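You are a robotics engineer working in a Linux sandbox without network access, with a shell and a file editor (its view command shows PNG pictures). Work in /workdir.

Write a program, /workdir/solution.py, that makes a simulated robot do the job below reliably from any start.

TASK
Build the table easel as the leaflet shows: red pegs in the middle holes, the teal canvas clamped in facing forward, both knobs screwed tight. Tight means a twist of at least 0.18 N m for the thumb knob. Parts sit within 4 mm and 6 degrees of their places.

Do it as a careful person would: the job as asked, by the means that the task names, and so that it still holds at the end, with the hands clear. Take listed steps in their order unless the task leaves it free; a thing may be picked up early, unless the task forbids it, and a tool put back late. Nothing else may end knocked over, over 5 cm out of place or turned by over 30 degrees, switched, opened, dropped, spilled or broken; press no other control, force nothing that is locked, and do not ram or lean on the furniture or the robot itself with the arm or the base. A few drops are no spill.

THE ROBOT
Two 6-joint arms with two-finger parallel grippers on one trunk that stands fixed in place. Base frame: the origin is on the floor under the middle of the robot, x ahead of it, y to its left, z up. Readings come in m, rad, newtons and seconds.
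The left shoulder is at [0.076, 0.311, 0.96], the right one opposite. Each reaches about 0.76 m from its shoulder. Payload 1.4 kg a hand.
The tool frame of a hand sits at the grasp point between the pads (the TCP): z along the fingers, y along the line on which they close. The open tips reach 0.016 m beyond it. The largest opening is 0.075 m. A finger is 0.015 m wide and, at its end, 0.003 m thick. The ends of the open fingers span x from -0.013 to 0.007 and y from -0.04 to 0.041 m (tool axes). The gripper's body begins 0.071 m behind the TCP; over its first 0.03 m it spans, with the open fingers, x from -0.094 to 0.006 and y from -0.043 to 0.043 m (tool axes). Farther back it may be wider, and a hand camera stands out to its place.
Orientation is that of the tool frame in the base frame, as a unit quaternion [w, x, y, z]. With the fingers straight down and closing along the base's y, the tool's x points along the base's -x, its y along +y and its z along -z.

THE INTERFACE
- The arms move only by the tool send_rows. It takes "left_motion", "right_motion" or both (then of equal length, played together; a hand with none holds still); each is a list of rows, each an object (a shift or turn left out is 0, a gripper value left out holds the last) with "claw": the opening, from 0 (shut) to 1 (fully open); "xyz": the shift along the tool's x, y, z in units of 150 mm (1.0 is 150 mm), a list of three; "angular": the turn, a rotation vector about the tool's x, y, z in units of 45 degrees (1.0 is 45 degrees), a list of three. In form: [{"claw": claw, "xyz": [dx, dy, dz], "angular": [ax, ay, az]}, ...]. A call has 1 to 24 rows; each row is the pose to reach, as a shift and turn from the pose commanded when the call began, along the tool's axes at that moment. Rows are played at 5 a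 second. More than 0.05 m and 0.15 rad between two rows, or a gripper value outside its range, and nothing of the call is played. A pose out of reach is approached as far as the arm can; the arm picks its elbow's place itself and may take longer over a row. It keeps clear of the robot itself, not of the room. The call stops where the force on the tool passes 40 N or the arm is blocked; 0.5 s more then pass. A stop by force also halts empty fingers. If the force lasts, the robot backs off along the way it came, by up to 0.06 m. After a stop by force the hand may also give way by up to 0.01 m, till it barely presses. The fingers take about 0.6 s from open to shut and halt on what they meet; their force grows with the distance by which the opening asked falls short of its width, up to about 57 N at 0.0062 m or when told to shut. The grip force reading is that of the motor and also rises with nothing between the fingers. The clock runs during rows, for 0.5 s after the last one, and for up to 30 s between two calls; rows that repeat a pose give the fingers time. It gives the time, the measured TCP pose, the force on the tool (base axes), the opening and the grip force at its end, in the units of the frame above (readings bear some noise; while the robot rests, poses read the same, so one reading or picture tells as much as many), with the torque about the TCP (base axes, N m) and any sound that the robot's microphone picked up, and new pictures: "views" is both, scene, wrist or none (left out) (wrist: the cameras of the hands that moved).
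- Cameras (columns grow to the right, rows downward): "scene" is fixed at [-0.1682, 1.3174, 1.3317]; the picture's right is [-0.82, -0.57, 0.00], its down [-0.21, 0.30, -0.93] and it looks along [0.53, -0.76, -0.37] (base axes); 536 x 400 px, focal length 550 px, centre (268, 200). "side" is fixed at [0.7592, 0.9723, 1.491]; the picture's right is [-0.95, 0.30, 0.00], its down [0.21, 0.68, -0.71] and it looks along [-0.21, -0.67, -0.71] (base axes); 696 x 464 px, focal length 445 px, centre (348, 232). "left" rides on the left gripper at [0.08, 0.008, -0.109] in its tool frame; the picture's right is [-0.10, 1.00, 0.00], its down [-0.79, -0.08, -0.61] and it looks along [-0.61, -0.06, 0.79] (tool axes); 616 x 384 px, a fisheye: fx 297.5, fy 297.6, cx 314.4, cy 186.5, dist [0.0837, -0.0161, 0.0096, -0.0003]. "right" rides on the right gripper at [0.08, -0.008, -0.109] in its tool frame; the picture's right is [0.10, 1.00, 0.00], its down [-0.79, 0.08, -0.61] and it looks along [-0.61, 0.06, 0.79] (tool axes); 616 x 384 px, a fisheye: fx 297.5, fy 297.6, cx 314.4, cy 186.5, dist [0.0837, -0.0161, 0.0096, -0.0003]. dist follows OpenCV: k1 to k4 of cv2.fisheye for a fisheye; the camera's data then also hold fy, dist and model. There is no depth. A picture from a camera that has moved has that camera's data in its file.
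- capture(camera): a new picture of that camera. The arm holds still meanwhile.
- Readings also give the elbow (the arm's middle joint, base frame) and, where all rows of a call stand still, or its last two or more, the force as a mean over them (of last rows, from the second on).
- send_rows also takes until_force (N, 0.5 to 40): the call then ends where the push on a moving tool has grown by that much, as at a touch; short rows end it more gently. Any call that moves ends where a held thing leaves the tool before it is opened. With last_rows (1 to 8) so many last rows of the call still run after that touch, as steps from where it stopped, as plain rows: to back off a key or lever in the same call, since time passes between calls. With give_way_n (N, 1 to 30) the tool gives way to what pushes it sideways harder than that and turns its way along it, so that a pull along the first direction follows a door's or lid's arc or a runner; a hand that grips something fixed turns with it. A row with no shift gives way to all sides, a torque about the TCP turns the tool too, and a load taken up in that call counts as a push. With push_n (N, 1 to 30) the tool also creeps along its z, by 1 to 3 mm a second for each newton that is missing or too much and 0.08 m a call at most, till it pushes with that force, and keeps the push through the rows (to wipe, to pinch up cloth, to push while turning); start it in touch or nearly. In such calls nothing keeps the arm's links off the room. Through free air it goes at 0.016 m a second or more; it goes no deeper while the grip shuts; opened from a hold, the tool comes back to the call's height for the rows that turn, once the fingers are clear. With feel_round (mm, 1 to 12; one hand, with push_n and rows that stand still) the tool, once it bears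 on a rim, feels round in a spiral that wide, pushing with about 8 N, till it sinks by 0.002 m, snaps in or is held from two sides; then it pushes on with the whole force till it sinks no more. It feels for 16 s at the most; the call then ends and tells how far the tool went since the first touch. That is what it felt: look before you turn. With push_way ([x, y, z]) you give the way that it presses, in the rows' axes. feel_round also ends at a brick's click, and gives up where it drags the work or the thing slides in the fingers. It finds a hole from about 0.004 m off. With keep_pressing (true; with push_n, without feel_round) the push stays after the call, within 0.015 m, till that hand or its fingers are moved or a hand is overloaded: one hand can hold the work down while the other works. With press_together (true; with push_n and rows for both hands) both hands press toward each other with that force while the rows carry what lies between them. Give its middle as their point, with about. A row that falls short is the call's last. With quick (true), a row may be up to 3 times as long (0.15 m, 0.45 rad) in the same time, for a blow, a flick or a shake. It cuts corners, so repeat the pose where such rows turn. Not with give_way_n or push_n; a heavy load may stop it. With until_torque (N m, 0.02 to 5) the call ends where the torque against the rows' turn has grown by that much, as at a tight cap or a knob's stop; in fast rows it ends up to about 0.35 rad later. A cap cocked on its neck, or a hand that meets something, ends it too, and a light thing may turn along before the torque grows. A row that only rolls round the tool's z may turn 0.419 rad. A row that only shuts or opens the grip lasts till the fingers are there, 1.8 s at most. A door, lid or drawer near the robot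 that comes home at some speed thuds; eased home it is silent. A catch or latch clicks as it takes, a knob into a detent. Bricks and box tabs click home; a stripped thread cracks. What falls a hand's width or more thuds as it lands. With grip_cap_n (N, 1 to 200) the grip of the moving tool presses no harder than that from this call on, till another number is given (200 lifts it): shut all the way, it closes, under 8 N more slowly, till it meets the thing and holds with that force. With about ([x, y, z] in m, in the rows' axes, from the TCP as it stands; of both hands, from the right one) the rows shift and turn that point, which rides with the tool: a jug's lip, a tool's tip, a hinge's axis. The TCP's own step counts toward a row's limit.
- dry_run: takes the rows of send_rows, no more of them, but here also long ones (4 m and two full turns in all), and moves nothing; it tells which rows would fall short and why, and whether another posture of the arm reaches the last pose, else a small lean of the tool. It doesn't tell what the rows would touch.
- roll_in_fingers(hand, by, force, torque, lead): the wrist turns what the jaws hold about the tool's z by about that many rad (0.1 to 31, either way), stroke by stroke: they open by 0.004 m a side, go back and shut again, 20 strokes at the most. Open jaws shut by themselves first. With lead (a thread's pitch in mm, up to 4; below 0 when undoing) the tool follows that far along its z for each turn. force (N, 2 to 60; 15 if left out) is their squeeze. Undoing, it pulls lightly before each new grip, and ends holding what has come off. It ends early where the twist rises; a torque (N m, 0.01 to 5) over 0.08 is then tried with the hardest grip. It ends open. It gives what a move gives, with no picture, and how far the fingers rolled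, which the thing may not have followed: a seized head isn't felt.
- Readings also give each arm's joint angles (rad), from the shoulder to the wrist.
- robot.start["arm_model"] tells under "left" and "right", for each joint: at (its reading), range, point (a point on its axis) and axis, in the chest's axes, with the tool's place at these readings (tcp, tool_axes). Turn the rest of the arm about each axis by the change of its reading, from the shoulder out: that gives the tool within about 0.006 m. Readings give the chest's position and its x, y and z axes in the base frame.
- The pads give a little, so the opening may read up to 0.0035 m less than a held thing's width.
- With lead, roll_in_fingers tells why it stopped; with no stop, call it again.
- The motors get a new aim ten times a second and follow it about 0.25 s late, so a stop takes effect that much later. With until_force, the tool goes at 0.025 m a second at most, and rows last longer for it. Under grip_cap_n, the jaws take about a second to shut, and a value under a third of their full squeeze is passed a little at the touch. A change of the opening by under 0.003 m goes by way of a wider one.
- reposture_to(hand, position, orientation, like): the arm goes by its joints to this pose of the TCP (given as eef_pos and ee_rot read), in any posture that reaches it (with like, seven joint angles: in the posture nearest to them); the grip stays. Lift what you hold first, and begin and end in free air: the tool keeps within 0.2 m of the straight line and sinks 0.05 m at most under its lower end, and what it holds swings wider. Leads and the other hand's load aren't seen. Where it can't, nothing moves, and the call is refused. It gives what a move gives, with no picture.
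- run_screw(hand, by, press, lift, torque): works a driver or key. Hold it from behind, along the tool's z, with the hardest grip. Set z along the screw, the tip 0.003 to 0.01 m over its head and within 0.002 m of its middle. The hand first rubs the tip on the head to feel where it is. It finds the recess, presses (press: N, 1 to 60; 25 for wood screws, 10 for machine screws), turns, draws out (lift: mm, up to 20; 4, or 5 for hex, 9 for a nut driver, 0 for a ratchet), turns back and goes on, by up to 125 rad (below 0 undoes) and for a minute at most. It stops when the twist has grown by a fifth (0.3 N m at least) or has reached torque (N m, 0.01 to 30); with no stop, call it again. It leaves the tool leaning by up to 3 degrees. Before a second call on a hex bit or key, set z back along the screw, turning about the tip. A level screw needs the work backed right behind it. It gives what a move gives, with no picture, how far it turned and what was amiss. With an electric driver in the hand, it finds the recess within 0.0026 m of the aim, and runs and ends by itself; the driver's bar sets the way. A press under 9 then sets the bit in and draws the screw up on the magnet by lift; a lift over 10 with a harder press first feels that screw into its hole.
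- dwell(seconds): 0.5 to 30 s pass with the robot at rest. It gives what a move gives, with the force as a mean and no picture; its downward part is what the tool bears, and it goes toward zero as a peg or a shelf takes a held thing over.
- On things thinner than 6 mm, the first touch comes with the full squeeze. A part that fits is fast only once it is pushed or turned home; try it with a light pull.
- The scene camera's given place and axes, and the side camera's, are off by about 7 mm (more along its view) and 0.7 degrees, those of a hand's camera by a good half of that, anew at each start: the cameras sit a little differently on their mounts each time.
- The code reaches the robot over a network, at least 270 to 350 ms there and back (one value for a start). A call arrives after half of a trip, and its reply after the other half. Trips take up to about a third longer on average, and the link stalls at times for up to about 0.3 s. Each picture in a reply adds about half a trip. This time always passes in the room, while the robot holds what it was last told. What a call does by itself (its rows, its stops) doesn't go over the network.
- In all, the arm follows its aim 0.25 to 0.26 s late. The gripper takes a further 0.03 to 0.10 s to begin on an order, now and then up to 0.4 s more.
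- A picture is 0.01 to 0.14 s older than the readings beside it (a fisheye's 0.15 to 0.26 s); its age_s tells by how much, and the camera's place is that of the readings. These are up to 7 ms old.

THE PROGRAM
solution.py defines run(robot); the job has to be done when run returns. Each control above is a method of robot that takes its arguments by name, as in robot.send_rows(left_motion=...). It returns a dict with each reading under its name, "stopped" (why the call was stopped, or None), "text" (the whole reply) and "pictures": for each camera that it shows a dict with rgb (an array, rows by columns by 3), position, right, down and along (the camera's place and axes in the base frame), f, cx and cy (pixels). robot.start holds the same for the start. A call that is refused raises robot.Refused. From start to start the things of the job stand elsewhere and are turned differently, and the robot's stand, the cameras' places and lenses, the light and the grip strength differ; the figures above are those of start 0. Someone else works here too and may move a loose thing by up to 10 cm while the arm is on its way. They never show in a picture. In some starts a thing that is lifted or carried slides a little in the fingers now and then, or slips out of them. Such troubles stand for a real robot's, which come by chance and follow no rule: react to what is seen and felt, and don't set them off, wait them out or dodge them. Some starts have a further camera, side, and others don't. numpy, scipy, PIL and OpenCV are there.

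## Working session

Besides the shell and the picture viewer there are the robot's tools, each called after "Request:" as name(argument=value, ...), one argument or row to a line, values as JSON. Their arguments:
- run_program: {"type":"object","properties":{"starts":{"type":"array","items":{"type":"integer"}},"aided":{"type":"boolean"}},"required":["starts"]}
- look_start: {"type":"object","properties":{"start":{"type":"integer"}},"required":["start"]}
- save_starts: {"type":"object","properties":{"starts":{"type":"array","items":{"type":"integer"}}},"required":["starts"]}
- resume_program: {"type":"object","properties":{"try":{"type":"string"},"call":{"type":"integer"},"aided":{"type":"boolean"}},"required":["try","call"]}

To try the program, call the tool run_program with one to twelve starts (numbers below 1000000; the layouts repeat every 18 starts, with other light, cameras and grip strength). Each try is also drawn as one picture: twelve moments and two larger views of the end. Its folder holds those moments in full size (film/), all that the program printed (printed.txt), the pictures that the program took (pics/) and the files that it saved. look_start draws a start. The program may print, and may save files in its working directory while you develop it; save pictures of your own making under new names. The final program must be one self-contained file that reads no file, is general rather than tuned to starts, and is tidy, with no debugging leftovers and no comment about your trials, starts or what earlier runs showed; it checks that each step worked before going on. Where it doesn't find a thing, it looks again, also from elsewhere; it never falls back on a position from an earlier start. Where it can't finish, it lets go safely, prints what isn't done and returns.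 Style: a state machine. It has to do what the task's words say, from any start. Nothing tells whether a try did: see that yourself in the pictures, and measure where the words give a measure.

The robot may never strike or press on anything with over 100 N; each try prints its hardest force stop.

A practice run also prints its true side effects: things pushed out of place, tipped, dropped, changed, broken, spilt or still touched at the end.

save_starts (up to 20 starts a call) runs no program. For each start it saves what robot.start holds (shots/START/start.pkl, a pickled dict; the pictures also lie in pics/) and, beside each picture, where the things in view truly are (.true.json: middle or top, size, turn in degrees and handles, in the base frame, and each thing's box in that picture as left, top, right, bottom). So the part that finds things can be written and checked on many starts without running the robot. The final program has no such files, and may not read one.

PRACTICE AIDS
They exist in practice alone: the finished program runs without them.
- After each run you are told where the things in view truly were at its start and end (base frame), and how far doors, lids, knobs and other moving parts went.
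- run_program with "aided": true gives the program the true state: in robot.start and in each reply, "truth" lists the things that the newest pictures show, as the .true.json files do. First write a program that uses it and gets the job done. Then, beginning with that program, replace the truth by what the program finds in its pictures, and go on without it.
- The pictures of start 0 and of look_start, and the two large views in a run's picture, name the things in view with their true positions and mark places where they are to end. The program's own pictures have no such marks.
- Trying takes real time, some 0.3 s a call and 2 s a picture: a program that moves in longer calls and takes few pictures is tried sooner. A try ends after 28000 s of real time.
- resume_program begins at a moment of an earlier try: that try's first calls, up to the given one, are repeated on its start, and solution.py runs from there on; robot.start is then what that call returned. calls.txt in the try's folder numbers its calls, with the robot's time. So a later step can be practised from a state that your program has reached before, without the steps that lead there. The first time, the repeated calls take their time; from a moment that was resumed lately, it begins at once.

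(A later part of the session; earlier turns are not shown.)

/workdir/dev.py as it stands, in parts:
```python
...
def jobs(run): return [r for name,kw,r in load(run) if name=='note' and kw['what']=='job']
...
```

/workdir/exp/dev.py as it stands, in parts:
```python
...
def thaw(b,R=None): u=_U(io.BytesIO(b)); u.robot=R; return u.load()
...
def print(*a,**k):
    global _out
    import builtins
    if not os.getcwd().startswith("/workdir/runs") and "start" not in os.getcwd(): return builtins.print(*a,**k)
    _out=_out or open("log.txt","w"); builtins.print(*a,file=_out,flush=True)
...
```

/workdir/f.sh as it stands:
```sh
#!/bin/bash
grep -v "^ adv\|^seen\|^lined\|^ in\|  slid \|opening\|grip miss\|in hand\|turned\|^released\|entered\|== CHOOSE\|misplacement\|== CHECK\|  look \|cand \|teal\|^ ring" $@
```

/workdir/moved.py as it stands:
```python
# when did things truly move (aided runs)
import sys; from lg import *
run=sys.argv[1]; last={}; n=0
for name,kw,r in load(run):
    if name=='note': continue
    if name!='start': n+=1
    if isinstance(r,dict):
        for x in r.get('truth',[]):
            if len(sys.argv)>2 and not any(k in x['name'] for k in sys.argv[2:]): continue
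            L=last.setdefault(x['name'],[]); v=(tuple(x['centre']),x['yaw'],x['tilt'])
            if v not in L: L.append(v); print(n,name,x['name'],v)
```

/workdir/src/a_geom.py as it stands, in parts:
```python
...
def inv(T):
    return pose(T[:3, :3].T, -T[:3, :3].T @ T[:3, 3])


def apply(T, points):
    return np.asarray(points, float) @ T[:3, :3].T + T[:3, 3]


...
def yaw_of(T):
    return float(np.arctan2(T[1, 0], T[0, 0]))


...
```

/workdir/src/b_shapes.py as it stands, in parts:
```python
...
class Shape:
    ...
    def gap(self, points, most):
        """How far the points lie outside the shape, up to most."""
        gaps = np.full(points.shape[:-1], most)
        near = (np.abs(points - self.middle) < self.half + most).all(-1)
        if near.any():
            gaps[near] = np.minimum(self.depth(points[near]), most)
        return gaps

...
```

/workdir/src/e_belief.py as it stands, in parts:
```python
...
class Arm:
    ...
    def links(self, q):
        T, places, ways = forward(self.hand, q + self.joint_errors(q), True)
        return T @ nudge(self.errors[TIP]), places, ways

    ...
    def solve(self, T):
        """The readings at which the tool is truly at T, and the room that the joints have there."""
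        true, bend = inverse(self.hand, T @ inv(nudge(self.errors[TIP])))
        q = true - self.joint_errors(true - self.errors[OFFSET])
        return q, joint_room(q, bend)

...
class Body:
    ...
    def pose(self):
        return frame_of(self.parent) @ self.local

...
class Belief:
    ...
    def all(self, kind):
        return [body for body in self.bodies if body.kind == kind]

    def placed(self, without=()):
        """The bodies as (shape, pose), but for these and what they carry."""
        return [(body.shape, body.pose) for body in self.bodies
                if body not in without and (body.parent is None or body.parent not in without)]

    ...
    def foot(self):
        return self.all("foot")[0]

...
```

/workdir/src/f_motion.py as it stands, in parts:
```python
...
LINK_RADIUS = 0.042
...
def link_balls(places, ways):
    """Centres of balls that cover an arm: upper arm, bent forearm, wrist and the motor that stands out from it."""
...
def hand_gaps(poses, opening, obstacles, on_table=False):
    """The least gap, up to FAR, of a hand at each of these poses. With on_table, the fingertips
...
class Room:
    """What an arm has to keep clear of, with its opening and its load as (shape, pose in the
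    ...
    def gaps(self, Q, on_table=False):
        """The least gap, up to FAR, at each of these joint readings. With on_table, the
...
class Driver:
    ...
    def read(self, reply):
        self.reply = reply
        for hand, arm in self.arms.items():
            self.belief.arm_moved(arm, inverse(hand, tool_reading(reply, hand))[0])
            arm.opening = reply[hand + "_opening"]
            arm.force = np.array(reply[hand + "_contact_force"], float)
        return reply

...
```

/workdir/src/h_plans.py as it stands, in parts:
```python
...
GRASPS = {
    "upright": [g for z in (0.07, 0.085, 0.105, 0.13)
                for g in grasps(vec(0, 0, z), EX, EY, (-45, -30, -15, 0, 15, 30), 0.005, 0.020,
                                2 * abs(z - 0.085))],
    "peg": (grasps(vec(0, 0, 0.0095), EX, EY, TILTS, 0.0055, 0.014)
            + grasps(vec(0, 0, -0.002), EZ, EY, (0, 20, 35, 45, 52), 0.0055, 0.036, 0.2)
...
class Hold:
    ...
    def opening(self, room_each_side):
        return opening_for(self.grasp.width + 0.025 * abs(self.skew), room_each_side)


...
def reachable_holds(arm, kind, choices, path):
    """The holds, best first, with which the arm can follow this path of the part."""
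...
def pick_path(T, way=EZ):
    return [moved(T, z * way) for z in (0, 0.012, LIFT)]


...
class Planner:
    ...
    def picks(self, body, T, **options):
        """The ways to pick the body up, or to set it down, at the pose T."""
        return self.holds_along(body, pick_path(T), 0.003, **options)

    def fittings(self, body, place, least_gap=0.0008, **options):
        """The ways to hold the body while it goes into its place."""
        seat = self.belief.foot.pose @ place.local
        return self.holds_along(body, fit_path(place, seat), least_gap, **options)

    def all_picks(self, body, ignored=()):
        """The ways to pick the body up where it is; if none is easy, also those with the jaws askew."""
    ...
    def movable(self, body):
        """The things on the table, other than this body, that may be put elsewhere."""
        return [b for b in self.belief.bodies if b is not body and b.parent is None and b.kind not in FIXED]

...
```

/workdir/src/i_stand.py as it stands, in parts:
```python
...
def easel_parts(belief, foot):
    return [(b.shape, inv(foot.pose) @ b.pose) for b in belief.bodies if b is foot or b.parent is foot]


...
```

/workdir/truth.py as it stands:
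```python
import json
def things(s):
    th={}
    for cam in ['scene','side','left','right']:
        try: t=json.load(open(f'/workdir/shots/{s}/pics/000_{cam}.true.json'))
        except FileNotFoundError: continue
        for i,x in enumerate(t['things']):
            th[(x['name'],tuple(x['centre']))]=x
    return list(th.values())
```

View /workdir/runs/023_start130/film.png

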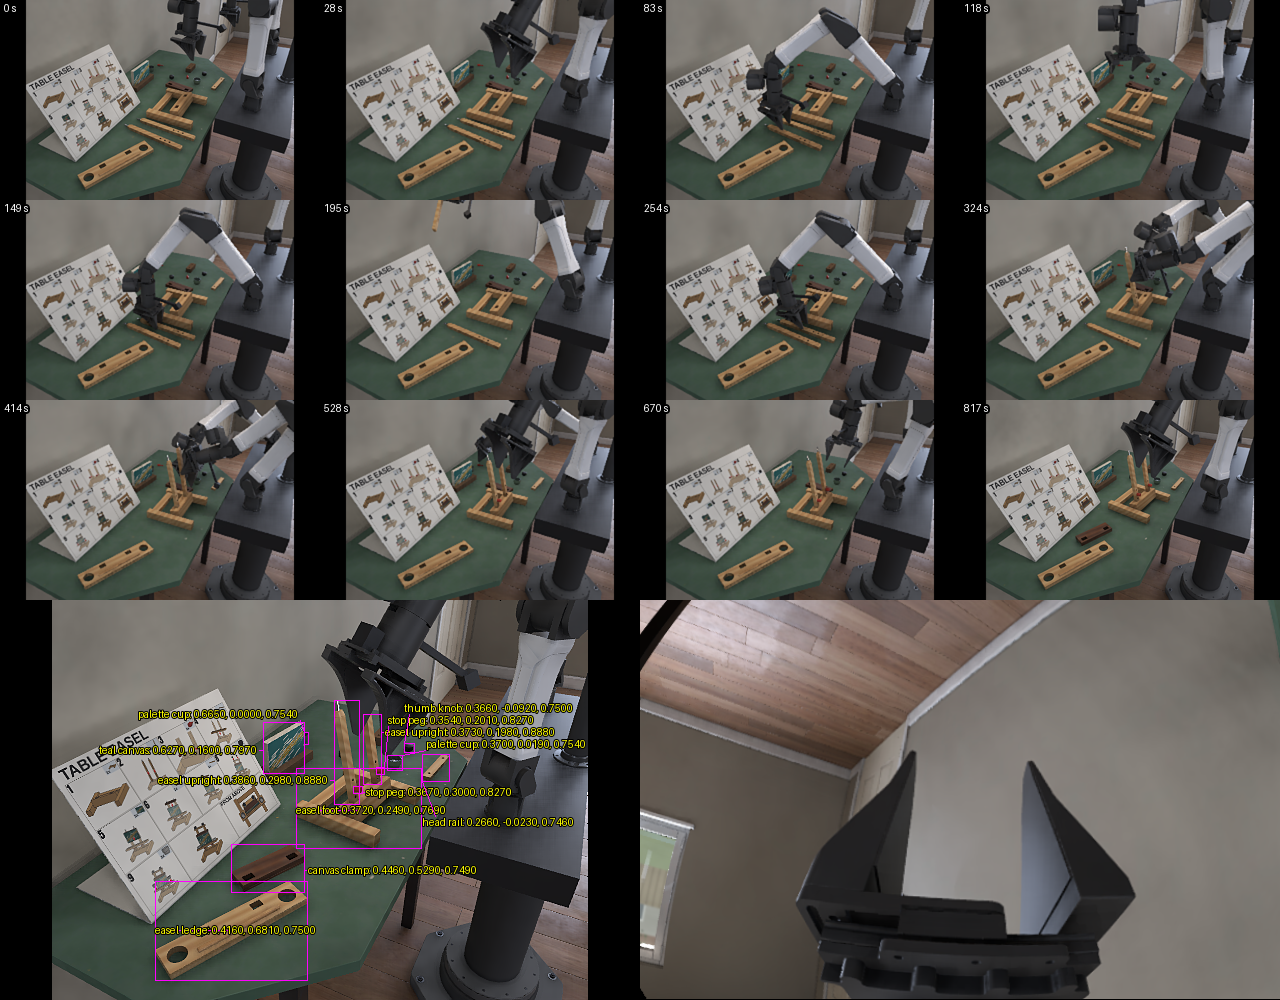

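```bash
cd /workdir; export OMP_NUM_THREADS=1 OPENBLAS_NUM_THREADS=1; cat > tmp/k5.py <<'E'
exec(open('dev.py').read())
np.set_printoptions(precision=1,suppress=True,linewidth=200)
def hs(H,n=12): return [(h.arm.hand[0],next((i for G in GRASPS.values() for i,g in enumerate(G) if g is h.grasp),-1),round(float(h.worth),2),round(float(h.gap)*1e3,1)) for h in H[:n]]
for call in (256,295):
    J=thaw([j for j in jobs('runs/023_start130') if j[0]==call and j[1]=='ARRANGE'][0][2]); B=J.belief; P=J.planner; foot=B.foot
    print('foot',foot.pose[:2,3]*1e3,np.degrees(yaw_of(foot.pose)))
    print(' picks',hs(P.picks(foot,foot.pose))); print(' lenient',hs(P.picks(foot,foot.pose,ignored=P.movable(foot))))
    H=[h for a in B.arms.values() for h in reachable_holds(a,'foot',GRASPS['foot'],pick_path(foot.pose))]
    easel=easel_parts(B,foot)
    for h in H:
        Q=h.arm.solve(np.array(pick_path(foot.pose))@h.T)[0]; balls=link_balls(*h.arm.links(Q[0])[1:])
        lg=min(sh.gap(apply(inv(foot.pose@l),balls),0.2).min() for sh,l in easel)-LINK_RADIUS
        hg=hand_gaps(np.array(pick_path(foot.pose))@h.T,h.opening(0.007),[(sh,foot.pose@l) for sh,l in easel],True).min()
        og=Room(h.arm,h.opening(0.007),B.placed([foot])).gaps(Q,True).min()
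        if hg>0.002: print('   ',hs([h])[0][:3],'spare %.2f link %.0f hand %.1f others %.1f'%(h.arm.solve(foot.pose@h.T)[1],lg*1e3,hg*1e3,og*1e3))
    led=B.all('ledge')[0]
    print(' ledge picks',hs(P.all_picks(led))); print(' uses',hs(P.fittings(led,J.place)))
E
PYTHONPATH=$PYTHONPATH:/workdir python3 tmp/k5.py; python3 moved.py runs/023_start130 2>&1 | head -20
```

```text
foot [366.  296.5] -89.49560619799425
 picks [('l', 9, 0.49, 6.5), ('r', 55, 0.35, 7.0)]
 lenient [('l', 9, 0.49, 6.5), ('r', 55, 0.35, 7.0)]
    ('l', 15, 0.91) spare 0.71 link -19 hand 7.0 others 30.0
    ('l', 44, 0.9) spare 0.78 link -4 hand 4.0 others 30.0
    ('l', 64, 0.89) spare 0.77 link -2 hand 5.0 others 21.9
    ('l', 17, 0.89) spare 0.54 link -5 hand 7.0 others 30.0
    ('l', 14, 0.89) spare 0.49 link -18 hand 7.0 others 30.0
    ('l', 25, 0.87) spare 0.79 link -5 hand 2.8 others 30.0
    ('l', 52, 0.86) spare 0.41 link 11 hand 4.9 others -21.7
    ('l', 32, 0.86) spare 0.38 link 11 hand 4.3 others -23.1
    ('l', 3, 0.86) spare 0.75 link -28 hand 7.0 others 30.0
    ('l', 4, 0.86) spare 0.62 link -4 hand 2.8 others 30.0
    ('l', 27, 0.85) spare 0.68 link -9 hand 7.0 others 30.0
    ('l', 5, 0.85) spare 0.58 link -5 hand 7.0 others 30.0
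    ('l', 26, 0.84) spare 0.53 link -28 hand 7.0 others 30.0
    ('l', 2, 0.82) spare 0.46 link -7 hand 7.0 others 30.0
    ('l', 12, 0.82) spare 0.32 link -3 hand 6.7 others 30.0
    ('l', 7, 0.8) spare 0.40 link -13 hand 7.0 others 30.0
    ('l', 24, 0.8) spare 0.36 link -4 hand 7.0 others 30.0
    ('l', 19, 0.78) spare 0.29 link -8 hand 6.5 others 23.6
    ('l', 22, 0.61) spare 0.18 link -11 hand 7.0 others 30.0
    ('l', 9, 0.49) spare 0.13 link 23 hand 5.7 others 23.6
    ('l', 50, 0.45) spare 0.09 link 81 hand 7.0 others -41.9
    ('l', 10, 0.35) spare 0.07 link -6 hand 7.0 others 8.0
    ('l', 30, 0.34) spare 0.05 link 81 hand 7.0 others -30.7
    ('r', 50, 0.8) spare 0.41 link 93 hand 7.0 others -41.9
    ('r', 53, 0.69) spare 0.25 link 87 hand 7.0 others -24.6
    ('r', 52, 0.55) spare 0.19 link 34 hand 4.9 others -21.7
    ('r', 55, 0.35) spare 0.16 link 48 hand 7.0 others 25.4
 ledge picks [('l', 76, 0.98, 7.0), ('l', 74, 0.98, 7.0), ('l', 78, 0.97, 7.0), ('l', 96, 0.95, 7.0), ('l', 94, 0.94, 7.0), ('l', 58, 0.94, 7.0), ('l', 56, 0.94, 6.5), ('l', 92, 0.94, 7.0), ('l', 114, 0.91, 7.0), ('l', 112, 0.9, 7.0), ('l', 110, 0.9, 7.0), ('l', 132, 0.89, 7.0)]
 uses []
foot [381.2 244.9] -102.41172826810357
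 picks [('l', 32, 0.75, 4.3), ('r', 55, 0.74, 7.0), ('l', 9, 0.38, 6.5)]
 lenient [('r', 20, 0.88, 6.5), ('l', 32, 0.75, 4.3), ('r', 55, 0.74, 7.0), ('l', 9, 0.38, 6.5)]
    ('l', 15, 0.91) spare 0.65 link -20 hand 7.0 others 30.0
    ('l', 44, 0.9) spare 0.71 link -4 hand 4.0 others 30.0
    ('l', 64, 0.9) spare 0.73 link -0 hand 5.0 others 30.0
    ('l', 14, 0.89) spare 0.54 link -20 hand 7.0 others 30.0
    ('l', 32, 0.88) spare 0.49 link 12 hand 4.3 others 14.4
    ('l', 17, 0.88) spare 0.48 link -4 hand 7.0 others 30.0
    ('l', 52, 0.87) spare 0.44 link 8 hand 5.0 others -28.2
    ('l', 25, 0.87) spare 0.74 link -2 hand 2.8 others 30.0
    ('l', 4, 0.86) spare 0.66 link -4 hand 2.8 others 30.0
    ('l', 3, 0.85) spare 0.68 link -28 hand 7.0 others 30.0
    ('l', 27, 0.85) spare 0.62 link -11 hand 7.0 others 30.0
    ('l', 12, 0.85) spare 0.38 link -5 hand 6.7 others 30.0
    ('l', 26, 0.84) spare 0.58 link -28 hand 7.0 others 30.0
    ('l', 5, 0.84) spare 0.53 link -5 hand 7.0 others 30.0
    ('l', 2, 0.83) spare 0.51 link -9 hand 7.0 others 30.0
    ('l', 24, 0.82) spare 0.42 link -2 hand 7.0 others 30.0
    ('l', 7, 0.78) spare 0.35 link -16 hand 7.0 others 30.0
    ('l', 19, 0.72) spare 0.24 link -9 hand 6.5 others 24.1
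    ('l', 22, 0.71) spare 0.25 link -11 hand 7.0 others 30.0
    ('l', 30, 0.65) spare 0.16 link 81 hand 7.0 others -6.6
    ('l', 10, 0.58) spare 0.15 link -7 hand 7.0 others 24.1
    ('l', 50, 0.47) spare 0.09 link 78 hand 7.0 others -44.3
    ('l', 9, 0.38) spare 0.09 link 21 hand 5.7 others 24.1
    ('r', 20, 0.88) spare 0.43 link 23 hand 6.5 others 2.1
    ('r', 53, 0.77) spare 0.36 link 87 hand 7.0 others -26.0
    ('r', 52, 0.77) spare 0.34 link 43 hand 5.0 others -28.2
    ('r', 50, 0.76) spare 0.38 link 98 hand 7.0 others -44.3
    ('r', 55, 0.74) spare 0.32 link 60 hand 7.0 others 13.8
    ('r', 51, 0.74) spare 0.30 link 97 hand 4.3 others -71.0
 ledge picks [('l', 76, 0.98, 7.0), ('l', 74, 0.98, 7.0), ('l', 78, 0.97, 7.0), ('l', 96, 0.95, 7.0), ('l', 94, 0.94, 7.0), ('l', 58, 0.94, 7.0), ('l', 56, 0.94, 6.5), ('l', 92, 0.94, 7.0), ('l', 114, 0.91, 7.0), ('l', 112, 0.9, 7.0), ('l', 110, 0.9, 7.0), ('l', 132, 0.89, 7.0)]
 uses [('r', 144, 0.84, 7.0), ('r', 126, 0.84, 7.0), ('r', 108, 0.81, 7.0), ('r', 146, 0.66, 7.0)]
0 start easel foot ((0.361, 0.294, 0.769), -89.0, 0)
0 start easel upright ((0.358, 0.444, 0.747), -92.0, 90)
0 start stop peg ((0.441, -0.023, 0.747), -157.0, 90)
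0 start palette cup ((0.665, 0.0, 0.754), 77.0, 0)
0 start easel upright ((0.382, 0.509, 0.747), -95.0, 90)
0 start stop peg ((0.647, -0.088, 0.747), 105.0, 90)
0 start palette cup ((0.37, 0.019, 0.754), -110.0, 0)
0 start easel ledge ((0.416, 0.681, 0.75), -115.0, 0)
0 start teal canvas ((0.637, 0.159, 0.797), -91.0, 0)
0 start canvas clamp ((0.434, 0.114, 0.749), -9.0, 0)
0 start head rail ((0.266, -0.023, 0.746), 84.0, 0)
0 start thumb knob ((0.516, 0.029, 0.75), -47.0, 0)
0 start thumb knob ((0.366, -0.092, 0.75), -59.0, 0)
0 start peg block ((0.462, -0.125, 0.753), -90.0, 0)
0 start canvas block ((0.637, 0.159, 0.753), -91.0, 0)
19 send_rows easel leaflet ((0.643, 0.53, 0.873), -91.0, 0)
33 send_rows easel upright ((0.381, 0.509, 0.782), -95.0, 90)
34 capture easel upright ((0.382, 0.509, 0.782), -95.0, 90)
35 send_rows easel upright ((0.391, 0.503, 0.747), -95.0, 90)
54 send_rows easel upright ((0.357, 0.443, 0.783), -92.0, 90)
```

```bash
cd /workdir; ./f.sh runs/023_start137/log.txt | grep -v "   way" | cut -c1-150 | sed -n '1,175p'
```

```text
== SURVEY upright 0 call 0 t 0 cpu 2
== SWEEP upright 0 call 26 t 51 cpu 47
  far [('rail', array([ 719.6,  -58.0,  746.0]))]
   plan rail 2 [11  6] to 667 -103 -111 worth 0.12
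  take upright 0.99 left 54 skew 0 [ 352.5  354.6  747.0]
  moved? upright (np.float64(37.076511365875305), np.float64(50.0)) (np.float64(32.094770921370724), np.float64(68.32)) [ 537.5  414.1  747.0]
Trouble while trying to push a part to where a hand can take it: the upright has been moved
   at confirm:2308 < grip:2320 < pick:2351 < pick:3375 < take:3354 < sweep:3314
== RECOVER upright 0 call 28 t 85 cpu 58
== SWEEP upright 0 call 28 t 85 cpu 58
  far [('rail', array([ 719.7,  -58.1,  746.0]))]
   plan rail 2 [11  6] to 667 -103 -111 worth 0.12
  take upright 1.02 left 18 skew 0 [ 351.8  366.7  747.0]
== SWEEP upright 0 call 45 t 125 cpu 65
  far [('rail', array([ 719.6,  -58.3,  746.0]))]
   plan rail 2 [11  6] to 667 -104 -111 worth 0.12
  take upright 1.27 left 57 skew 0 
== SWEEP upright 0 call 54 t 148 cpu 69
  far [('rail', array([ 719.5,  -58.0,  746.0]))]
   plan rail 2 [11  6] to 667 -103 -111 worth 0.12
  push rail left [  -9.8   -1.7    0.0] 70 [ 720.4  -56.0  746.0] [([0.718, -0.05, 0.746], -80.0, 0)]
  pushed [ 695.2  -55.6  746.0] off [ -12.9    8.6    0.0    0.0   -0.0    4.5] [([0.694, -0.05, 0.746], -106.0, 0)] [  -0.2   -3.9   -0.3   -1.2   -0
== SWEEP upright 0 call 69 t 193 cpu 76
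  far [('rail', array([ 695.2,  -55.6,  746.0]))]
   plan rail 2 [5 5] to 660 -138 -133 worth 0.40
  push rail left [   9.6   -2.8    0.0] 60 [ 695.7  -55.6  745.8] [([0.696, -0.051, 0.746], -108.0, 0)]
  pushed [ 726.3  -74.4  745.8] off [   8.0    5.0   -0.0    0.0   -0.0   -9.3] [([0.725, -0.069, 0.746], -142.0, 0)] [   0.2    0.8    0.2    0.3   -
== SWEEP upright 0 call 84 t 238 cpu 83
  far [('rail', array([ 726.3,  -74.4,  745.8]))]
   plan rail 1 [0 4] to 687 -105 -142 worth 0.34
   plan rail 2 [0 0] to 687 -105 -142 worth 0.34
   plan rail 2 [4 0] to 690 -110 -145 worth 0.33
  push rail left [   6.1   -7.9    0.0] 10 [ 727.1  -74.1  745.8] [([0.727, -0.071, 0.746], -144.0, 0)]
  pushed [ 732.5  -81.6  745.8] off [  -0.3    0.8   -0.0    0.0   -0.0   -5.9] [([0.731, -0.078, 0.746], -151.0, 0)] [   0.0   -0.3   -0.2   -0.1    
== SWEEP upright 0 call 99 t 280 cpu 90
  far [('rail', array([ 732.5,  -81.6,  745.8]))]
   plan rail 2 [8 0] to 685 -101 -148 worth 0.30
   plan rail 2 [9 0] to 657 -111 -152 worth 0.32
   plan rail 3 [1 0] to 689 -105 -147 worth 0.35
   plan rail 3 [2 0] to 688 -106 -142 worth 0.32
   plan rail 3 [3 0] to 685 -100 -142 worth 0.34
  push rail left [   4.8   -8.8    0.0] 10 [ 732.6  -81.7  745.8] [([0.731, -0.078, 0.746], -151.0, 0)]
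  pushed [ 737.3  -90.4  745.8] off [   0.0    0.0    0.0    0.0    0.0    0.0] [([0.736, -0.088, 0.746], -159.0, 0)] [   0.0   -0.3   -0.2   -0.1    
== SEARCH upright 0 call 113 t 316 cpu 97
  search rail True [ 734.5  -94.9  746.0]  [([0.736, -0.088, 0.746], -159.0, 0)]
== SWEEP upright 0 call 123 t 351 cpu 104
  far [('rail', array([ 734.5,  -94.9,  746.0]))]
   plan rail 3 [7 1] to 682 -104 30 worth 0.31
   plan rail 3 [7 1] to 682 -104 30 worth 0.37
   plan rail 3 [4 0] to 653 -104 25 worth 0.31
  push rail left [  -3.6    9.3    0.0] 10 [ 737.1  -92.2  746.0] [([0.736, -0.088, 0.746], -159.0, 0)]
  pushed [ 737.6  -91.3  745.9] off [   0.5   -7.5   -0.0    0.0   -0.0    3.1] [([0.736, -0.088, 0.746], -159.0, 0)] [   0.9    0.9   -0.3   -0.4   -
== SWEEP upright 0 call 139 t 401 cpu 112
  far [('rail', array([ 737.6,  -91.3,  745.9]))]
   plan rail 3 [7 1] to 685 -100 30 worth 0.28
   plan rail 3 [7 1] to 685 -100 30 worth 0.31
   plan rail 4 [8 0] to 686 -101 29 worth 0.32
  push rail left [   3.6   -9.3    0.0] 10 [ 737.6  -92.1  745.9] [([0.736, -0.088, 0.746], -159.0, 0)]
  pushed [ 742.3 -101.6  746.0] off [   0.3   -2.1    0.0    0.0   -0.0    0.7] [([0.741, -0.097, 0.746], -155.0, 0)] [  -0.7   -0.9   -0.0    0.2    
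== SWEEP upright 0 call 154 t 444 cpu 119
  far [('rail', array([ 742.3, -101.6,  746.0]))]
   plan rail 3 [3 3] to 702 -109 25 worth 0.27
   plan rail 2 [3 3] to 662 -95 25 worth 0.23
   plan rail 3 [3 0] to 662 -95 25 worth 0.23
   plan rail 3 [0 0] to 662 -95 25 worth 0.23
  push rail left [   9.1    4.2    0.0] 10 [ 742.3 -102.1  745.9] [([0.741, -0.097, 0.746], -155.0, 0)]
  pushed [ 741.6  -97.6  745.9] off [  -8.7    4.4   -0.0   -0.0   -0.0   -4.5] [([0.739, -0.093, 0.746], -159.0, 0)] [   0.2   -0.4    0.0   -0.1   -
== SWEEP upright 0 call 169 t 490 cpu 129
  far [('rail', array([ 741.6,  -97.6,  745.9]))]
   plan rail 4 [3 1] to 660 -110 29 worth 0.34
   plan rail 4 [4 2] to 682 -103 33 worth 0.33
  push rail left [  -3.5    9.4    0.0] 30 [ 741.2  -97.2  745.9] [([0.739, -0.093, 0.746], -159.0, 0)]
  pushed [ 720.2  -90.9  745.8] off [ -16.9  -15.0   -0.1    0.0   -0.0    3.9] [([0.735, -0.086, 0.746], -165.0, 0)] [  -0.0   -0.3   -0.1   -0.1   -
== SWEEP upright 0 call 183 t 532 cpu 137
  far [('rail', array([ 720.2,  -90.9,  745.8]))]
   plan rail 3 [8 1] to 681 -104 31 worth 0.31
Trouble while trying to push a part to where a hand can take it: the rail is not where it was
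   at lose:2185 < make:3063 < sweep:3311
== RECOVER upright 0 call 188 t 552 cpu 144
== SEARCH upright 0 call 188 t 552 cpu 144
  search rail True [ 735.5  -90.3  746.0]  [([0.735, -0.086, 0.746], -165.0, 0)]
== SWEEP upright 0 call 197 t 580 cpu 150
  far [('rail', array([ 735.5,  -90.3,  746.0]))]
   plan rail 3 [1 2] to 661 -103 -152 worth 0.32
   plan rail 3 [6 0] to 723 -128 -162 worth 0.14
  push rail left [   9.7    2.5    0.0] 10 [ 735.9  -91.1  745.9] [([0.735, -0.086, 0.746], -165.0, 0)]
  pushed [ 735.2  -86.1  745.8] off [   9.5   -5.0   -0.0    0.0   -0.0   -5.9] [([0.733, -0.081, 0.746], -171.0, 0)] [   0.1    0.0    0.0    0.0   -
== SWEEP upright 0 call 213 t 631 cpu 158
  far [('rail', array([ 735.2,  -86.1,  745.8]))]
   plan rail 3 [1 3] to 664 -112 -154 worth 0.35
   plan rail 3 [1 3] to 664 -112 -154 worth 0.36
   plan rail 3 [4 3] to 713 -136 172 worth 0.07
  push rail left [   1.5   -9.9    0.0] 40 [ 734.3  -85.6  745.9] [([0.733, -0.081, 0.746], -171.0, 0)]
  pushed [ 732.4 -111.5  745.9] off [   5.5   -6.6   -0.0    0.0    0.0  -10.3] [([0.731, -0.106, 0.746], 165.0, 0)] [   0.0   -0.1   -0.1   -0.0   -0
== SWEEP upright 0 call 227 t 674 cpu 165
  far [('rail', array([ 732.4, -111.5,  745.9]))]
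== PUT_DOWN upright 0 call 227 t 674 cpu 170
== FETCH upright 0 call 237 t 707 cpu 173
  fetch upright 0.60 False
  take upright 0.82 left 2 skew 0 
  moved? upright (np.float64(52.42163750410436), np.float64(59.16)) (np.float64(58.67228947179174), np.float64(84.0)) [ 328.8  140.3  747.0]
Trouble while trying to pick up the next part: the upright has been moved
   at confirm:2308 < grip:2320 < pick:2351 < pick:3375 < take:3354 < fetch:3399
== RECOVER upright 0 call 240 t 716 cpu 174
== FETCH upright 0 call 240 t 716 cpu 174
  fetch upright 0.55 False
  take upright 0.83 left 0 skew 0 
== FIT upright 0 call 249 t 738 cpu 176
== SWEEP upright 1 call 278 t 798 cpu 182
  far [('rail', array([ 732.4, -112.0,  745.9]))]
== FETCH upright 1 call 278 t 798 cpu 186
  fetch upright 0.91 False
  take upright 1.02 left 17 skew 0 
== FIT upright 1 call 289 t 831 cpu 188
== SWEEP peg 2 call 316 t 885 cpu 194
  far []
== FETCH peg 2 call 316 t 885 cpu 194
  fetch peg 0.82 False
  take peg 1.10 left 1 skew 0 
== FIT peg 2 call 328 t 926 cpu 204
== SWEEP peg 3 call 353 t 984 cpu 213
  far []
== FETCH peg 3 call 353 t 984 cpu 213
  fetch peg 0.83 False
  take peg 0.84 right 18 skew 0 [ 347.1  176.9  747.0]
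== FETCH peg 3 call 372 t 1034 cpu 218
  fetch peg 0.82 False
  take peg 1.05 left 9 skew 0 
== FIT peg 3 call 383 t 1062 cpu 221
== SWEEP ledge 4 call 408 t 1115 cpu 226
  far []
== FETCH ledge 4 call 408 t 1115 cpu 226
  fetch ledge 0.90 False
  take ledge 1.20 left 110 skew 0 
== FIT ledge 4 call 419 t 1144 cpu 228
== SWEEP canvas 5 call 459 t 1237 cpu 236
  far []
== FETCH canvas 5 call 459 t 1237 cpu 237
  fetch canvas 0.79 False
== ARRANGE canvas 5 call 459 t 1237 cpu 239
  slide left 55 9 of 13
  easel at [  -1.9   -1.9    0.0    0.0   -0.0    1.0]
  slide left 79 5 of 5
  easel at [  -6.9    3.4    0.1    0.0   -0.0   -0.4]
== FETCH canvas 5 call 496 t 1346 cpu 268
  fetch canvas 0.64 True
  take canvas 0.70 left 17 skew 16 
== FIT canvas 5 call 507 t 1375 cpu 273
Trouble while trying to put the held part into its place: the canvas does not sit in the fingers as it did
   at line_up:2550 < enter:2707 < install:2656 < fit:3534
== RECOVER canvas 5 call 512 t 1420 cpu 305
== FIT canvas 5 call 514 t 1427 cpu 306
Trouble while trying to put the held part into its place: the canvas does not sit in the fingers as it did
   at line_up:2550 < enter:2707 < install:2656 < fit:3534
== RECOVER canvas 5 call 522 t 1447 cpu 311
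== FIT canvas 5 call 524 t 1455 cpu 311
Trouble while trying to put the held part into its place: the canvas does not sit in the fingers as it did
   at line_up:2550 < enter:2707 < install:2656 < fit:3534
== RECOVER canvas 5 call 534 t 1496 cpu 329
== FIT canvas 5 call 536 t 1504 cpu 330
Trouble while trying to put the held part into its place: the canvas does not sit in the fingers as it did
   at line_up:2550 < enter:2707 < install:2656 < fit:3534
== RECOVER canvas 5 call 546 t 1543 cpu 345
== PUT_DOWN canvas 5 call 548 t 1551 cpu 346
== FETCH canvas 5 call 558 t 1580 cpu 350
  fetch canvas 0.69 False
  take canvas 1.01 left 24 skew 0 
== FIT canvas 5 call 567 t 1607 cpu 358
== SWEEP clamp 6 call 580 t 1658 cpu 383
  far []
== FETCH clamp 6 call 580 t 1658 cpu 384
  fetch clamp 0.80 False
  take clamp 0.90 left 4 skew 0 [ 440.5  170.5  740.0]
== FETCH clamp 6 call 596 t 1694 cpu 388
  fetch clamp 0.81 False
```

```bash
cd /workdir; cat src/m_pushing.py
```

```text
from l_screwing import *

# ---------------------------------------------------------------- pushing things along the table

STRIDE, STRIDES = 0.01, 10
STAND_OFF = 0.007
STICK_GRASPS = [g for z in (0.22, 0.19, 0.16)
                for g in grasps(vec(0, 0, z), EX, EY, (30, 15, 0, -15, -30), 0.005, 0.020)
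                if g.T[2, 0] < 0]


def planar(points):
    """Points on the table as complex numbers."""
    return points[..., 0] + 1j * points[..., 1]


def spatial(z, height=0.0):
    return np.stack([np.real(z), np.imag(z), np.full(np.shape(z), height)], -1)


def ground_poses(z, u):
    """Poses on the table from places and headings."""
    poses = np.tile(np.eye(4), np.shape(z) + (1, 1))
    poses[..., :3, :3], poses[..., :3, 3] = axis_turns(2, np.angle(u)), spatial(z, TABLE_Z)
    return poses


def ground_of(body):
    T = laid_flat(body, body.pose) @ inv(LYING[body.kind])
    return planar(T[:3, 3]), planar(T[:3, 0])


class Pushes:
    """The pushes that a lying thing can be given, and the places and headings that they take it
    to, stride by stride, all in its own frame. A push off its middle turns it."""

    def __init__(self, kind):
        shape = SHAPES[kind]
        points = planar(apply(LYING[kind], shape.probes))
        self.outline = planar(thinned(apply(LYING[kind], shape.probes)[:, :2]))
        centre = planar(apply(LYING[kind], vec(0, 0, 0.008) if kind == "peg" else shape.middle))
        count, rows = 24 if kind in ("knob", "cup") else 4, []
        for way in np.exp(2j * np.pi * np.arange(count) / count):
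            extent = (points - centre) / way
            for share in (-0.8, -0.4, 0, 0.4, 0.8) if extent.imag.max() > 0.05 else (0,):
                rows.append((way * (extent.real.min() + 1j * share * extent.imag.max()), way))
        contact, self.ways = np.array(rows).T
        self.contacts, z, u, track = centre + contact, centre, 1, []
        for _ in range(STRIDES):
            arm = u * contact
            spin = STRIDE * (arm.conj() * self.ways).imag / (np.abs(arm) ** 2 + 0.8 * shape.radius ** 2)
            z, u = z + STRIDE * self.ways - 1j * spin * arm, u * np.exp(1j * spin)
            track.append((z - u * centre, u))
        self.places, self.headings = np.transpose(track, (1, 2, 0))
        self.tips = self.contacts[:, None] + self.ways[:, None] * (STRIDE * np.arange(STRIDES + 1) - 0.016)
        self.sticking = np.abs(np.angle(self.headings)) < rad(32)
        self.openers = self.sticking.copy()

    def first_of(self, belief, body, worth_at, pusher, most):
        """The first of a few pushes that take the body to where it is worth something, as its
        number and its strides; None if there are no such pushes."""
        grid = clearance_map(belief.placed([body, *belief.riders(body), *belief.arms.values()]))

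        def room(z):
            return clearance_at(grid, z.real, z.imag)

        z, u = (np.array([value]) for value in ground_of(body))
        needed = min(0.008, room(z + u * self.outline).min() - 0.002)
        cost, first, seen = np.zeros(1), None, []
        for _ in range(most):
            z, u = z[:, None, None], u[:, None, None]
            Z, U, tips = z + u * self.places, u * self.headings, z + u * self.tips
            gaps = room(Z[..., None] + U[..., None] * self.outline).min(-1)
            free = (room(tips) > 0.017) & (np.abs(tips - planar(arm_base(pusher.arm.hand))) < pusher.reach)
            free = free[..., :1] & free[..., 1:] & (gaps > needed) & (belief.table.depth(spatial(Z, TABLE_Z)) < -0.06)
            n, m, k = np.nonzero(np.cumprod(free & (self.openers if first is None else self.sticking), -1))
            tolls = np.cumsum(STRIDE * (1 + 3 * np.clip(1 - gaps / 0.02, 0, 1)), -1)
            cost, first = cost[n] + 0.1 + tolls[n, m, k], np.c_[m, k] if first is None else first[n]
            z, u = Z[n, m, k], U[n, m, k]
            keys = np.round(z / 0.012) + 1000 * np.round(np.angle(u) / 0.2)
            order = np.argsort(cost)
            keep = order[np.unique(keys[order], return_index=True)[1]]
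            keep = belief.random.permutation(keep[~np.isin(keys[keep], seen)])[:1200]
            z, u, cost, first, seen = z[keep], u[keep], cost[keep], first[keep], np.r_[seen, keys[keep]]
            if not len(z):
                return None
            worth = worth_at(ground_poses(z, u) @ LYING[body.kind])
            if worth.max() > 0:
                best = np.argmax(np.where(worth > 0, worth - 2 * cost, -np.inf))
                print("   plan", body.kind, _ + 1, first[best], "to %.0f %.0f %.0f" % (z[best].real * 1e3, z[best].imag * 1e3, np.degrees(np.angle(u[best]))), "worth %.2f" % worth[best])  #D
                return first[best]
        return None


def pick_worth(kind, poses, obstacles, least_gap):
    """For each pose of a lying part, by how much a hand is at ease picking it up there."""
    opening = opening_for(GRASPS[kind][0].width, 0.01)
    tools, costs = map(np.array, zip(*[(tool, grasp.cost) for grasp in GRASPS[kind]
                                       for tool in level_tools(kind, grasp)]))
    usable = hand_gaps(poses[0] @ tools, opening, [], True) > 0.004
    tools, costs = poses[:, None] @ tools[usable], costs[usable]
    worth = ease(np.maximum(*(nominal_spare(hand, tools) for hand in HANDS))) - costs
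    result = np.full(len(poses), -1.0)
    for best in np.argsort(-worth, axis=1).T[:12:2]:
        k = np.flatnonzero((worth[np.arange(len(poses)), best] > 0.6) & (result <= 0))
        gaps = np.min([shape_gap(shape, tools[k, best[k]], still, T, 0.02) for still, T in obstacles
                       for shape in (jaws(round(opening * 1000)), PALM, CAMERA)], axis=0)
        result[k] = np.where(gaps > least_gap, worth[k, best[k]] - 0.6 + 15 * (gaps - least_gap), -1)
    return result


class Pusher:
    """What an arm pushes with: an upright in this grasp, or else its shut fingers."""

    def __init__(self, arm, grasp=None):
        self.arm, self.grasp = arm, grasp
        self.shape, self.local = (SHAPES["upright"], inv(grasp.T)) if grasp else (jaws(0), np.eye(4))
        self.reach = 0.82 if grasp else 0.705

    def stances(self, point, way):
        """Poses of the tool that have the tip at this point of the table, each with its cost."""
        out, found = unit((point - arm_base(self.arm.hand)) * vec(1, 1, 0)), []
        if self.grasp:
            for lean, quarter in itertools.product(rad((0, 10, 20, 30)), range(4)):
                up = EZ * np.cos(lean) - out * np.sin(lean)
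                T = frame(point, up, np.cross(np.cross(EZ, way), up)) @ turn(EZ, quarter * np.pi / 2)
                found.append((T @ shift(0, 0, -0.005), 0.8 * abs(up @ way) + 0.3 * lean + 0.1 * (quarter % 2)))
        else:
            for tilt, roll in itertools.product(rad((15, 30, 42, 52)), rad((-45, 0, 45))):
                T = frame(point, out * np.sin(tilt) - EZ * np.cos(tilt), np.cross(EZ, out)) @ turn(EZ, roll)
                found.append((T @ shift(0, 0, 0.003 - TIP_REACH), 0.1 * abs(roll)))
        poses, costs = map(np.array, zip(*found))
        poses[:, 2, 3] += (0.0025 if self.grasp else 0.005) - lowest(self.shape, poses)
        return poses @ inv(self.local), costs


class Push:
    """One push of a body. tool is the pose in which the pusher first touches it, or None if the
    arm cannot make the push."""

    def __init__(self, belief, body, pushes, number, stride, pusher):
        self.belief, self.body, self.pusher, self.arm = belief, body, pusher, pusher.arm
        z, u = ground_of(body)
        self.start, self.way = body.middle, spatial(u * pushes.ways[number])
        self.length, self.worth, self.tool = STRIDE * (stride + 1), -1.0, None
        self.motion = (ground_poses(z + u * pushes.places[number, stride], u * pushes.headings[number, stride])
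                       @ inv(ground_poses(z, u)))
        self.moving = [body] + belief.riders(body)
        tools, costs = pusher.stances(spatial(z + u * pushes.contacts[number], TABLE_Z), self.way)
        reachable = self.arm.solve(tools)[1] > 0
        for tool, cost in zip(tools[reachable], costs[reachable]):
            worth, tool = self.judge(tool)
            if worth > 0 and (self.tool is None or worth - cost > self.worth):
                self.worth, self.tool = worth - cost, tool

    def path(self, tool):
        """The tool's poses: over the start, at the start, at the end and over the end."""
        before, rise = -STAND_OFF * self.way, 0.035 * EZ
        return np.array([moved(tool, step) for step in (
            before + rise, before, self.length * self.way, self.length * self.way + before + rise)])

    def judge(self, tool):
        pusher, body = self.pusher, self.body
        tools = np.array([moved(tool, -back * self.way) for back in np.arange(0, 0.04, 0.001)])
        tool = tools[np.argmax(shape_gap(pusher.shape, tools @ pusher.local, body.shape, body.pose, 0.01) > 0)]
        Q, spare = self.arm.solve(self.path(tool))
        if spare.min() < 0.08:
            return -1.0, tool
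        load = pusher.grasp and (pusher.shape, pusher.local)
        opening = pusher.grasp.width if pusher.grasp else 0.0
        rest = self.belief.placed(self.moving + list(self.belief.arms.values()))
        Q = np.vstack([Q, np.linspace(Q[1], Q[2], 5)[1:-1]])
        hand_gap = Room(self.arm, opening, rest).gaps(Q, True).min()
        if hand_gap < (0.012 if load else 0.006):
            return -1.0, tool
        gap = min(Room(self.arm, opening, rest, load).gaps(Q, True).min(),
                  Room(self.arm, opening, placed_as(self.moving), load).gaps(Q[:2], True).min() + 0.002)
        return (float(ease(spare.min())) - 20 * (FAR - hand_gap) if gap > 0.005 else -1.0), tool

    def make(self, hands):
        """Come down behind the body, push it while the other hand watches, and see where it is."""
        arm, body, belief = self.arm, self.body, self.belief
        stick, watcher = belief.held(arm), arm
        hands.go(arm, self.path(self.tool)[0], speed=0.12, opening=None if stick else 0.0)
        if stick:
            hands.look(arm, stick)
            ends = [self.start, apply(self.motion, self.start)]
            if hands.watch(hands.other(arm), ends, [body, stick], self.path(self.tool)):
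                watcher = hands.other(arm)
        for k in (0, 1, 1):
            fit = hands.look(watcher, body)
            if fit.lines > 10 and fit.quality < NO_FIT or norm(body.middle - self.start) > 0.015:
                hands.lose(body, "is not where it was")
            hands.hover(arm, self.path(self.corrected())[k])
        print("  push", body.kind, arm.hand, self.way * 10, "%.0f" % (self.length * 1e3), body.middle * 1e3, tr(hands.robot.last, body.kind))  #D
        path = self.path(self.corrected())
        poses = [self.motion @ b.pose for b in self.moving]
        try:
            hands.glide(arm, path[2], 0.003)
        finally:
            for b, T in zip(self.moving, poses):
                belief.put(b, None, T, ON_TABLE + self.length * vec(0.1, 0.1, 0, 0, 0, 2))
        hands.glide(arm, moved(path[2], -STAND_OFF * self.way), 0.003)
        hands.line(arm, path[3])
        if hands.look(watcher, body).quality < FAIR_FIT:
            body.missed = LOST
        print("  pushed", body.middle * 1e3, "off", delta(poses[0], body.pose), tr(hands.robot.last, body.kind), stick and delta(self.pusher.local, stick.local))  #D

    def corrected(self):
        """The tool's first touch, with the body and the stick as they have now been seen."""
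        stick, tool = self.belief.held(self.arm), moved(self.tool, self.body.middle - self.start)
        if stick:
            return moved(tool, (tool @ self.pusher.local)[:3, 3] - (tool @ stick.local)[:3, 3])
        return tool


def next_push(belief, body, pushers, worth_at, most=6):
    """The next of up to so many pushes that bring the body to where it is worth something, once
    for each of these pushers of one arm that can make it."""
    pushes = Pushes(body.kind)
    for _ in range(8):
        first = pushes.first_of(belief, body, worth_at, pushers[0], most)
        if first is None:
            break
        stride = min(first[1], 2) if "block" in body.kind else first[1]
        options = [Push(belief, body, pushes, first[0], stride, pusher) for pusher in pushers]
        options = [push for push in options if push.tool is not None]
        if options:
            return options
        pushes.openers[first[0], first[1] // 2:] = False
    return []
```

```bash
cd /workdir; ./f.sh runs/023_start137/log.txt | cut -c1-150 | sed -n '/SWEEP rail/,$p' | head -70; export OMP_NUM_THREADS=1; cat sv.py | head -40; cat view.py | head -30
```

```text
== SWEEP rail 7 call 639 t 1787 cpu 399
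  far [('rail', array([ 731.6, -113.3,  745.6]))]
== FETCH rail 7 call 639 t 1787 cpu 401
  fetch rail 0.86 False
== ARRANGE rail 7 call 639 t 1787 cpu 403
   way 16 [ 487.2  198.4] 106 0 []
   way 16 [ 442.2  198.4] 96 0 []
   way 16 [ 472.2  198.4] 56 0 []
   way 14 [ 442.2  228.4] 116 0 []
   way 13 [ 487.2  243.4] 106 0 []
   way 11 [ 487.2  273.4] 66 0 []
   way 17 [ 517.2  183.4] 56 0 []
   way 17 [ 457.2  183.4] 126 0 []
   way 6 [ 502.2  348.4] 76 0 []
   way 11 [ 442.2  273.4] 116 0 []
   way 1 [ 502.2  423.4] 86 0 []
   way 13 [ 457.2  243.4] 66 0 []
  slide left 79 16 of 16
  easel at [   1.5    4.3   -0.0    0.0    0.0   -1.2]
== FETCH rail 7 call 669 t 1880 cpu 479
  fetch rail 0.93 True
Trouble while trying to pick up the next part: no hand can bring the rail to its place
   at unblock:3422 < fetch:3401
== RECOVER rail 7 call 669 t 1880 cpu 482
== FETCH rail 7 call 669 t 1880 cpu 482
  fetch rail 0.93 False
== ARRANGE rail 7 call 669 t 1880 cpu 484
   way 2 [ 467.7  198.6] 115 0 []
   way 3 [ 452.7  198.6] 95 0 []
   way 3 [ 497.7  228.6] 105 0 []
   way 4 [ 452.7  243.6] 115 0 []
   way 6 [ 497.7  183.6] 55 0 []
   way 6 [ 452.7  198.6] 55 0 []
   way 7 [ 527.7  153.6] 55 0 []
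   way 5 [ 422.7  228.6] 95 0 []
   way 4 [ 467.7  183.6] 75 0 []
   way 5 [ 482.7  228.6] 65 0 []
   way 6 [ 482.7  273.6] 105 0 []
   way 5 [ 452.7  258.6] 65 0 []
  slide left 81 2 of 2
  easel at [  -6.6    2.8    0.0    0.0    0.0   -2.1]
== FETCH rail 7 call 681 t 1932 cpu 529
  fetch rail 0.96 True
Trouble while trying to pick up the next part: no hand can bring the rail to its place
   at unblock:3422 < fetch:3401
== RECOVER rail 7 call 681 t 1932 cpu 531
== FETCH rail 7 call 681 t 1932 cpu 531
  fetch rail 0.96 False
== ARRANGE rail 7 call 681 t 1932 cpu 533
   way 2 [ 467.9  206.5] 113 0 []
   way 3 [ 452.9  206.5] 93 0 []
   way 4 [ 497.9  236.5] 103 0 []
   way 4 [ 437.9  236.5] 113 0 []
   way 7 [ 512.9  161.5] 53 0 []
   way 5 [ 407.9  206.5] 93 0 []
   way 6 [ 467.9  266.5] 113 0 []
   way 7 [ 467.9  221.5] 63 0 []
   way 5 [ 467.9  176.5] 73 0 []
   way 3 [ 452.9  176.5] 133 0 []
   way 6 [ 542.9  236.5] 103 0 []
   way 5 [ 452.9  251.5] 93 0 []
  slide right 81 2 of 2
  easel at [  -9.2    2.9    0.1    0.0    0.0   -0.9]
== FETCH rail 7 call 696 t 1995 cpu 582
  fetch rail 0.95 True
Trouble while trying to pick up the next part: no hand can bring the rail to its place
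   at unblock:3422 < fetch:3401
== RECOVER rail 7 call 696 t 1995 cpu 585
== FETCH rail 7 call 696 t 1995 cpu 585
  fetch rail 0.95 False
exec(open("/workdir/dev.py").read())
def survey_data(run):
    L=load(run); st=L[0][2]; B=start_belief(st); th={(x['name'],tuple(x['centre'])):x for x in st.get('truth',[])}
    V=[view_of(B,h,st['pictures'][h]) for h in HANDS]
    for name,kw,r in L[1:]:
        if name=='capture':
            h=kw['camera']; V.append(view_of(B,h,r['pictures'][h])); th.update({(x['name'],tuple(x['centre'])):x for x in r.get('truth',[])})
            if len(V)==14: break
        elif name=='send_rows':
            for h in HANDS: B.arms[h].q=inverse(h,meas(r,h))[0]
    return B,V,list(th.values()),st
RUNS=['018_start%d'%s for s in (19,20,21,22,23,25,26,28,30,31,32,33)]
def compare(B,th):
    F=[true_pose(x) for x in th if KIND[x['name']]=='foot'][0]; A=F@inv(B.all('foot')[0].pose); out=[]
    for x in th:
        k=KIND[x['name']]; T=true_pose(x); m=apply(T,SHAPES[k].middle)
        if not B.all(k): out.append('%s MISSING'%k); continue
        b=min(B.all(k),key=lambda b:norm(apply(A,b.middle)-m)); E=inv(T)@A@b.pose
        ang=np.degrees(np.arccos(np.clip(E[2,2],-1,1)) if k in ROUND else min(norm(rotvec(E@s)) for s in SPINS[k]))
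        d=norm(apply(A,b.middle)-m)*1e3
        out.append('%s %.0f/%.0f%s'%(k[:3],d,ang,' <<<<' if d>10 or ang>10 else ''))
    return ' '.join(out)
import pickle
def layout(s,B):
    th,tb=pickle.load(open('/workdir/tmp/layouts.pkl','rb'))[s]
    for x in th: B.add(KIND[x['name']],true_pose(x),ON_TABLE)
    if tb is None:
        tb=pickle.load(open('/workdir/tmp/layouts.pkl','rb'))[1][1]; led=B.all('ledge')[0].middle
        dx=min(apply(b.pose,b.shape.corners)[:,0].min() for b in B.bodies)-0.05-0.295; dx=np.clip(dx,-0.1,0.04); dy=B.all('foot')[0].pose[1,3]-0.16
        tb=tb+vec(dx,dy,0); B.add('leaflet',flat(0.77+dx,0.45+dy,TABLE_Z,-np.pi/2),ON_TABLE)
    B.table=Solid(tb); return B
def blank():
    return start_belief(pickle.load(open('/workdir/shots/0/start.pkl','rb')))
def plan_view(B,marks=(),px=500):
    im=np.full((int(0.85*px),int(1.5*px),3),255,np.uint8); f=lambda P:np.round(np.c_[(0.95-P[:,1])*px,(0.98-P[:,0])*px]).astype(np.int32)
    cv2.fillConvexPoly(im,cv2.convexHull(f(B.table.corners)),(200,230,200))
    col={'peg':(0,0,255),'knob':(0,0,0),'cup':(150,150,150),'canvas':(150,150,0),'clamp':(60,60,140),'leaflet':(220,220,220),'peg block':(40,80,120),'canvas block':(40,80,120)}
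    for b in sorted(B.bodies,key=lambda b:b.middle[2]):
        for s in b.shape.solids: cv2.fillConvexPoly(im,cv2.convexHull(f(apply(b.pose,s.corners))),col.get(b.kind,(80,170,230)))
    for h in HANDS: cv2.circle(im,tuple(f(arm_base(h)[None])[0].tolist()),int(0.69*px),(255,0,0),1)
import sys, cv2, numpy as np
def up(path, out, box=None, s=3):
    im=cv2.imread(path)
    if box: im=im[box[1]:box[3], box[0]:box[2]]
    im=cv2.resize(im,None,fx=s,fy=s,interpolation=cv2.INTER_CUBIC)
    cv2.imwrite(out,im)
if __name__=="__main__":
    a=sys.argv
    up(a[1],a[2],[int(x) for x in a[4:8]] if len(a)>4 else None,float(a[3]))
```

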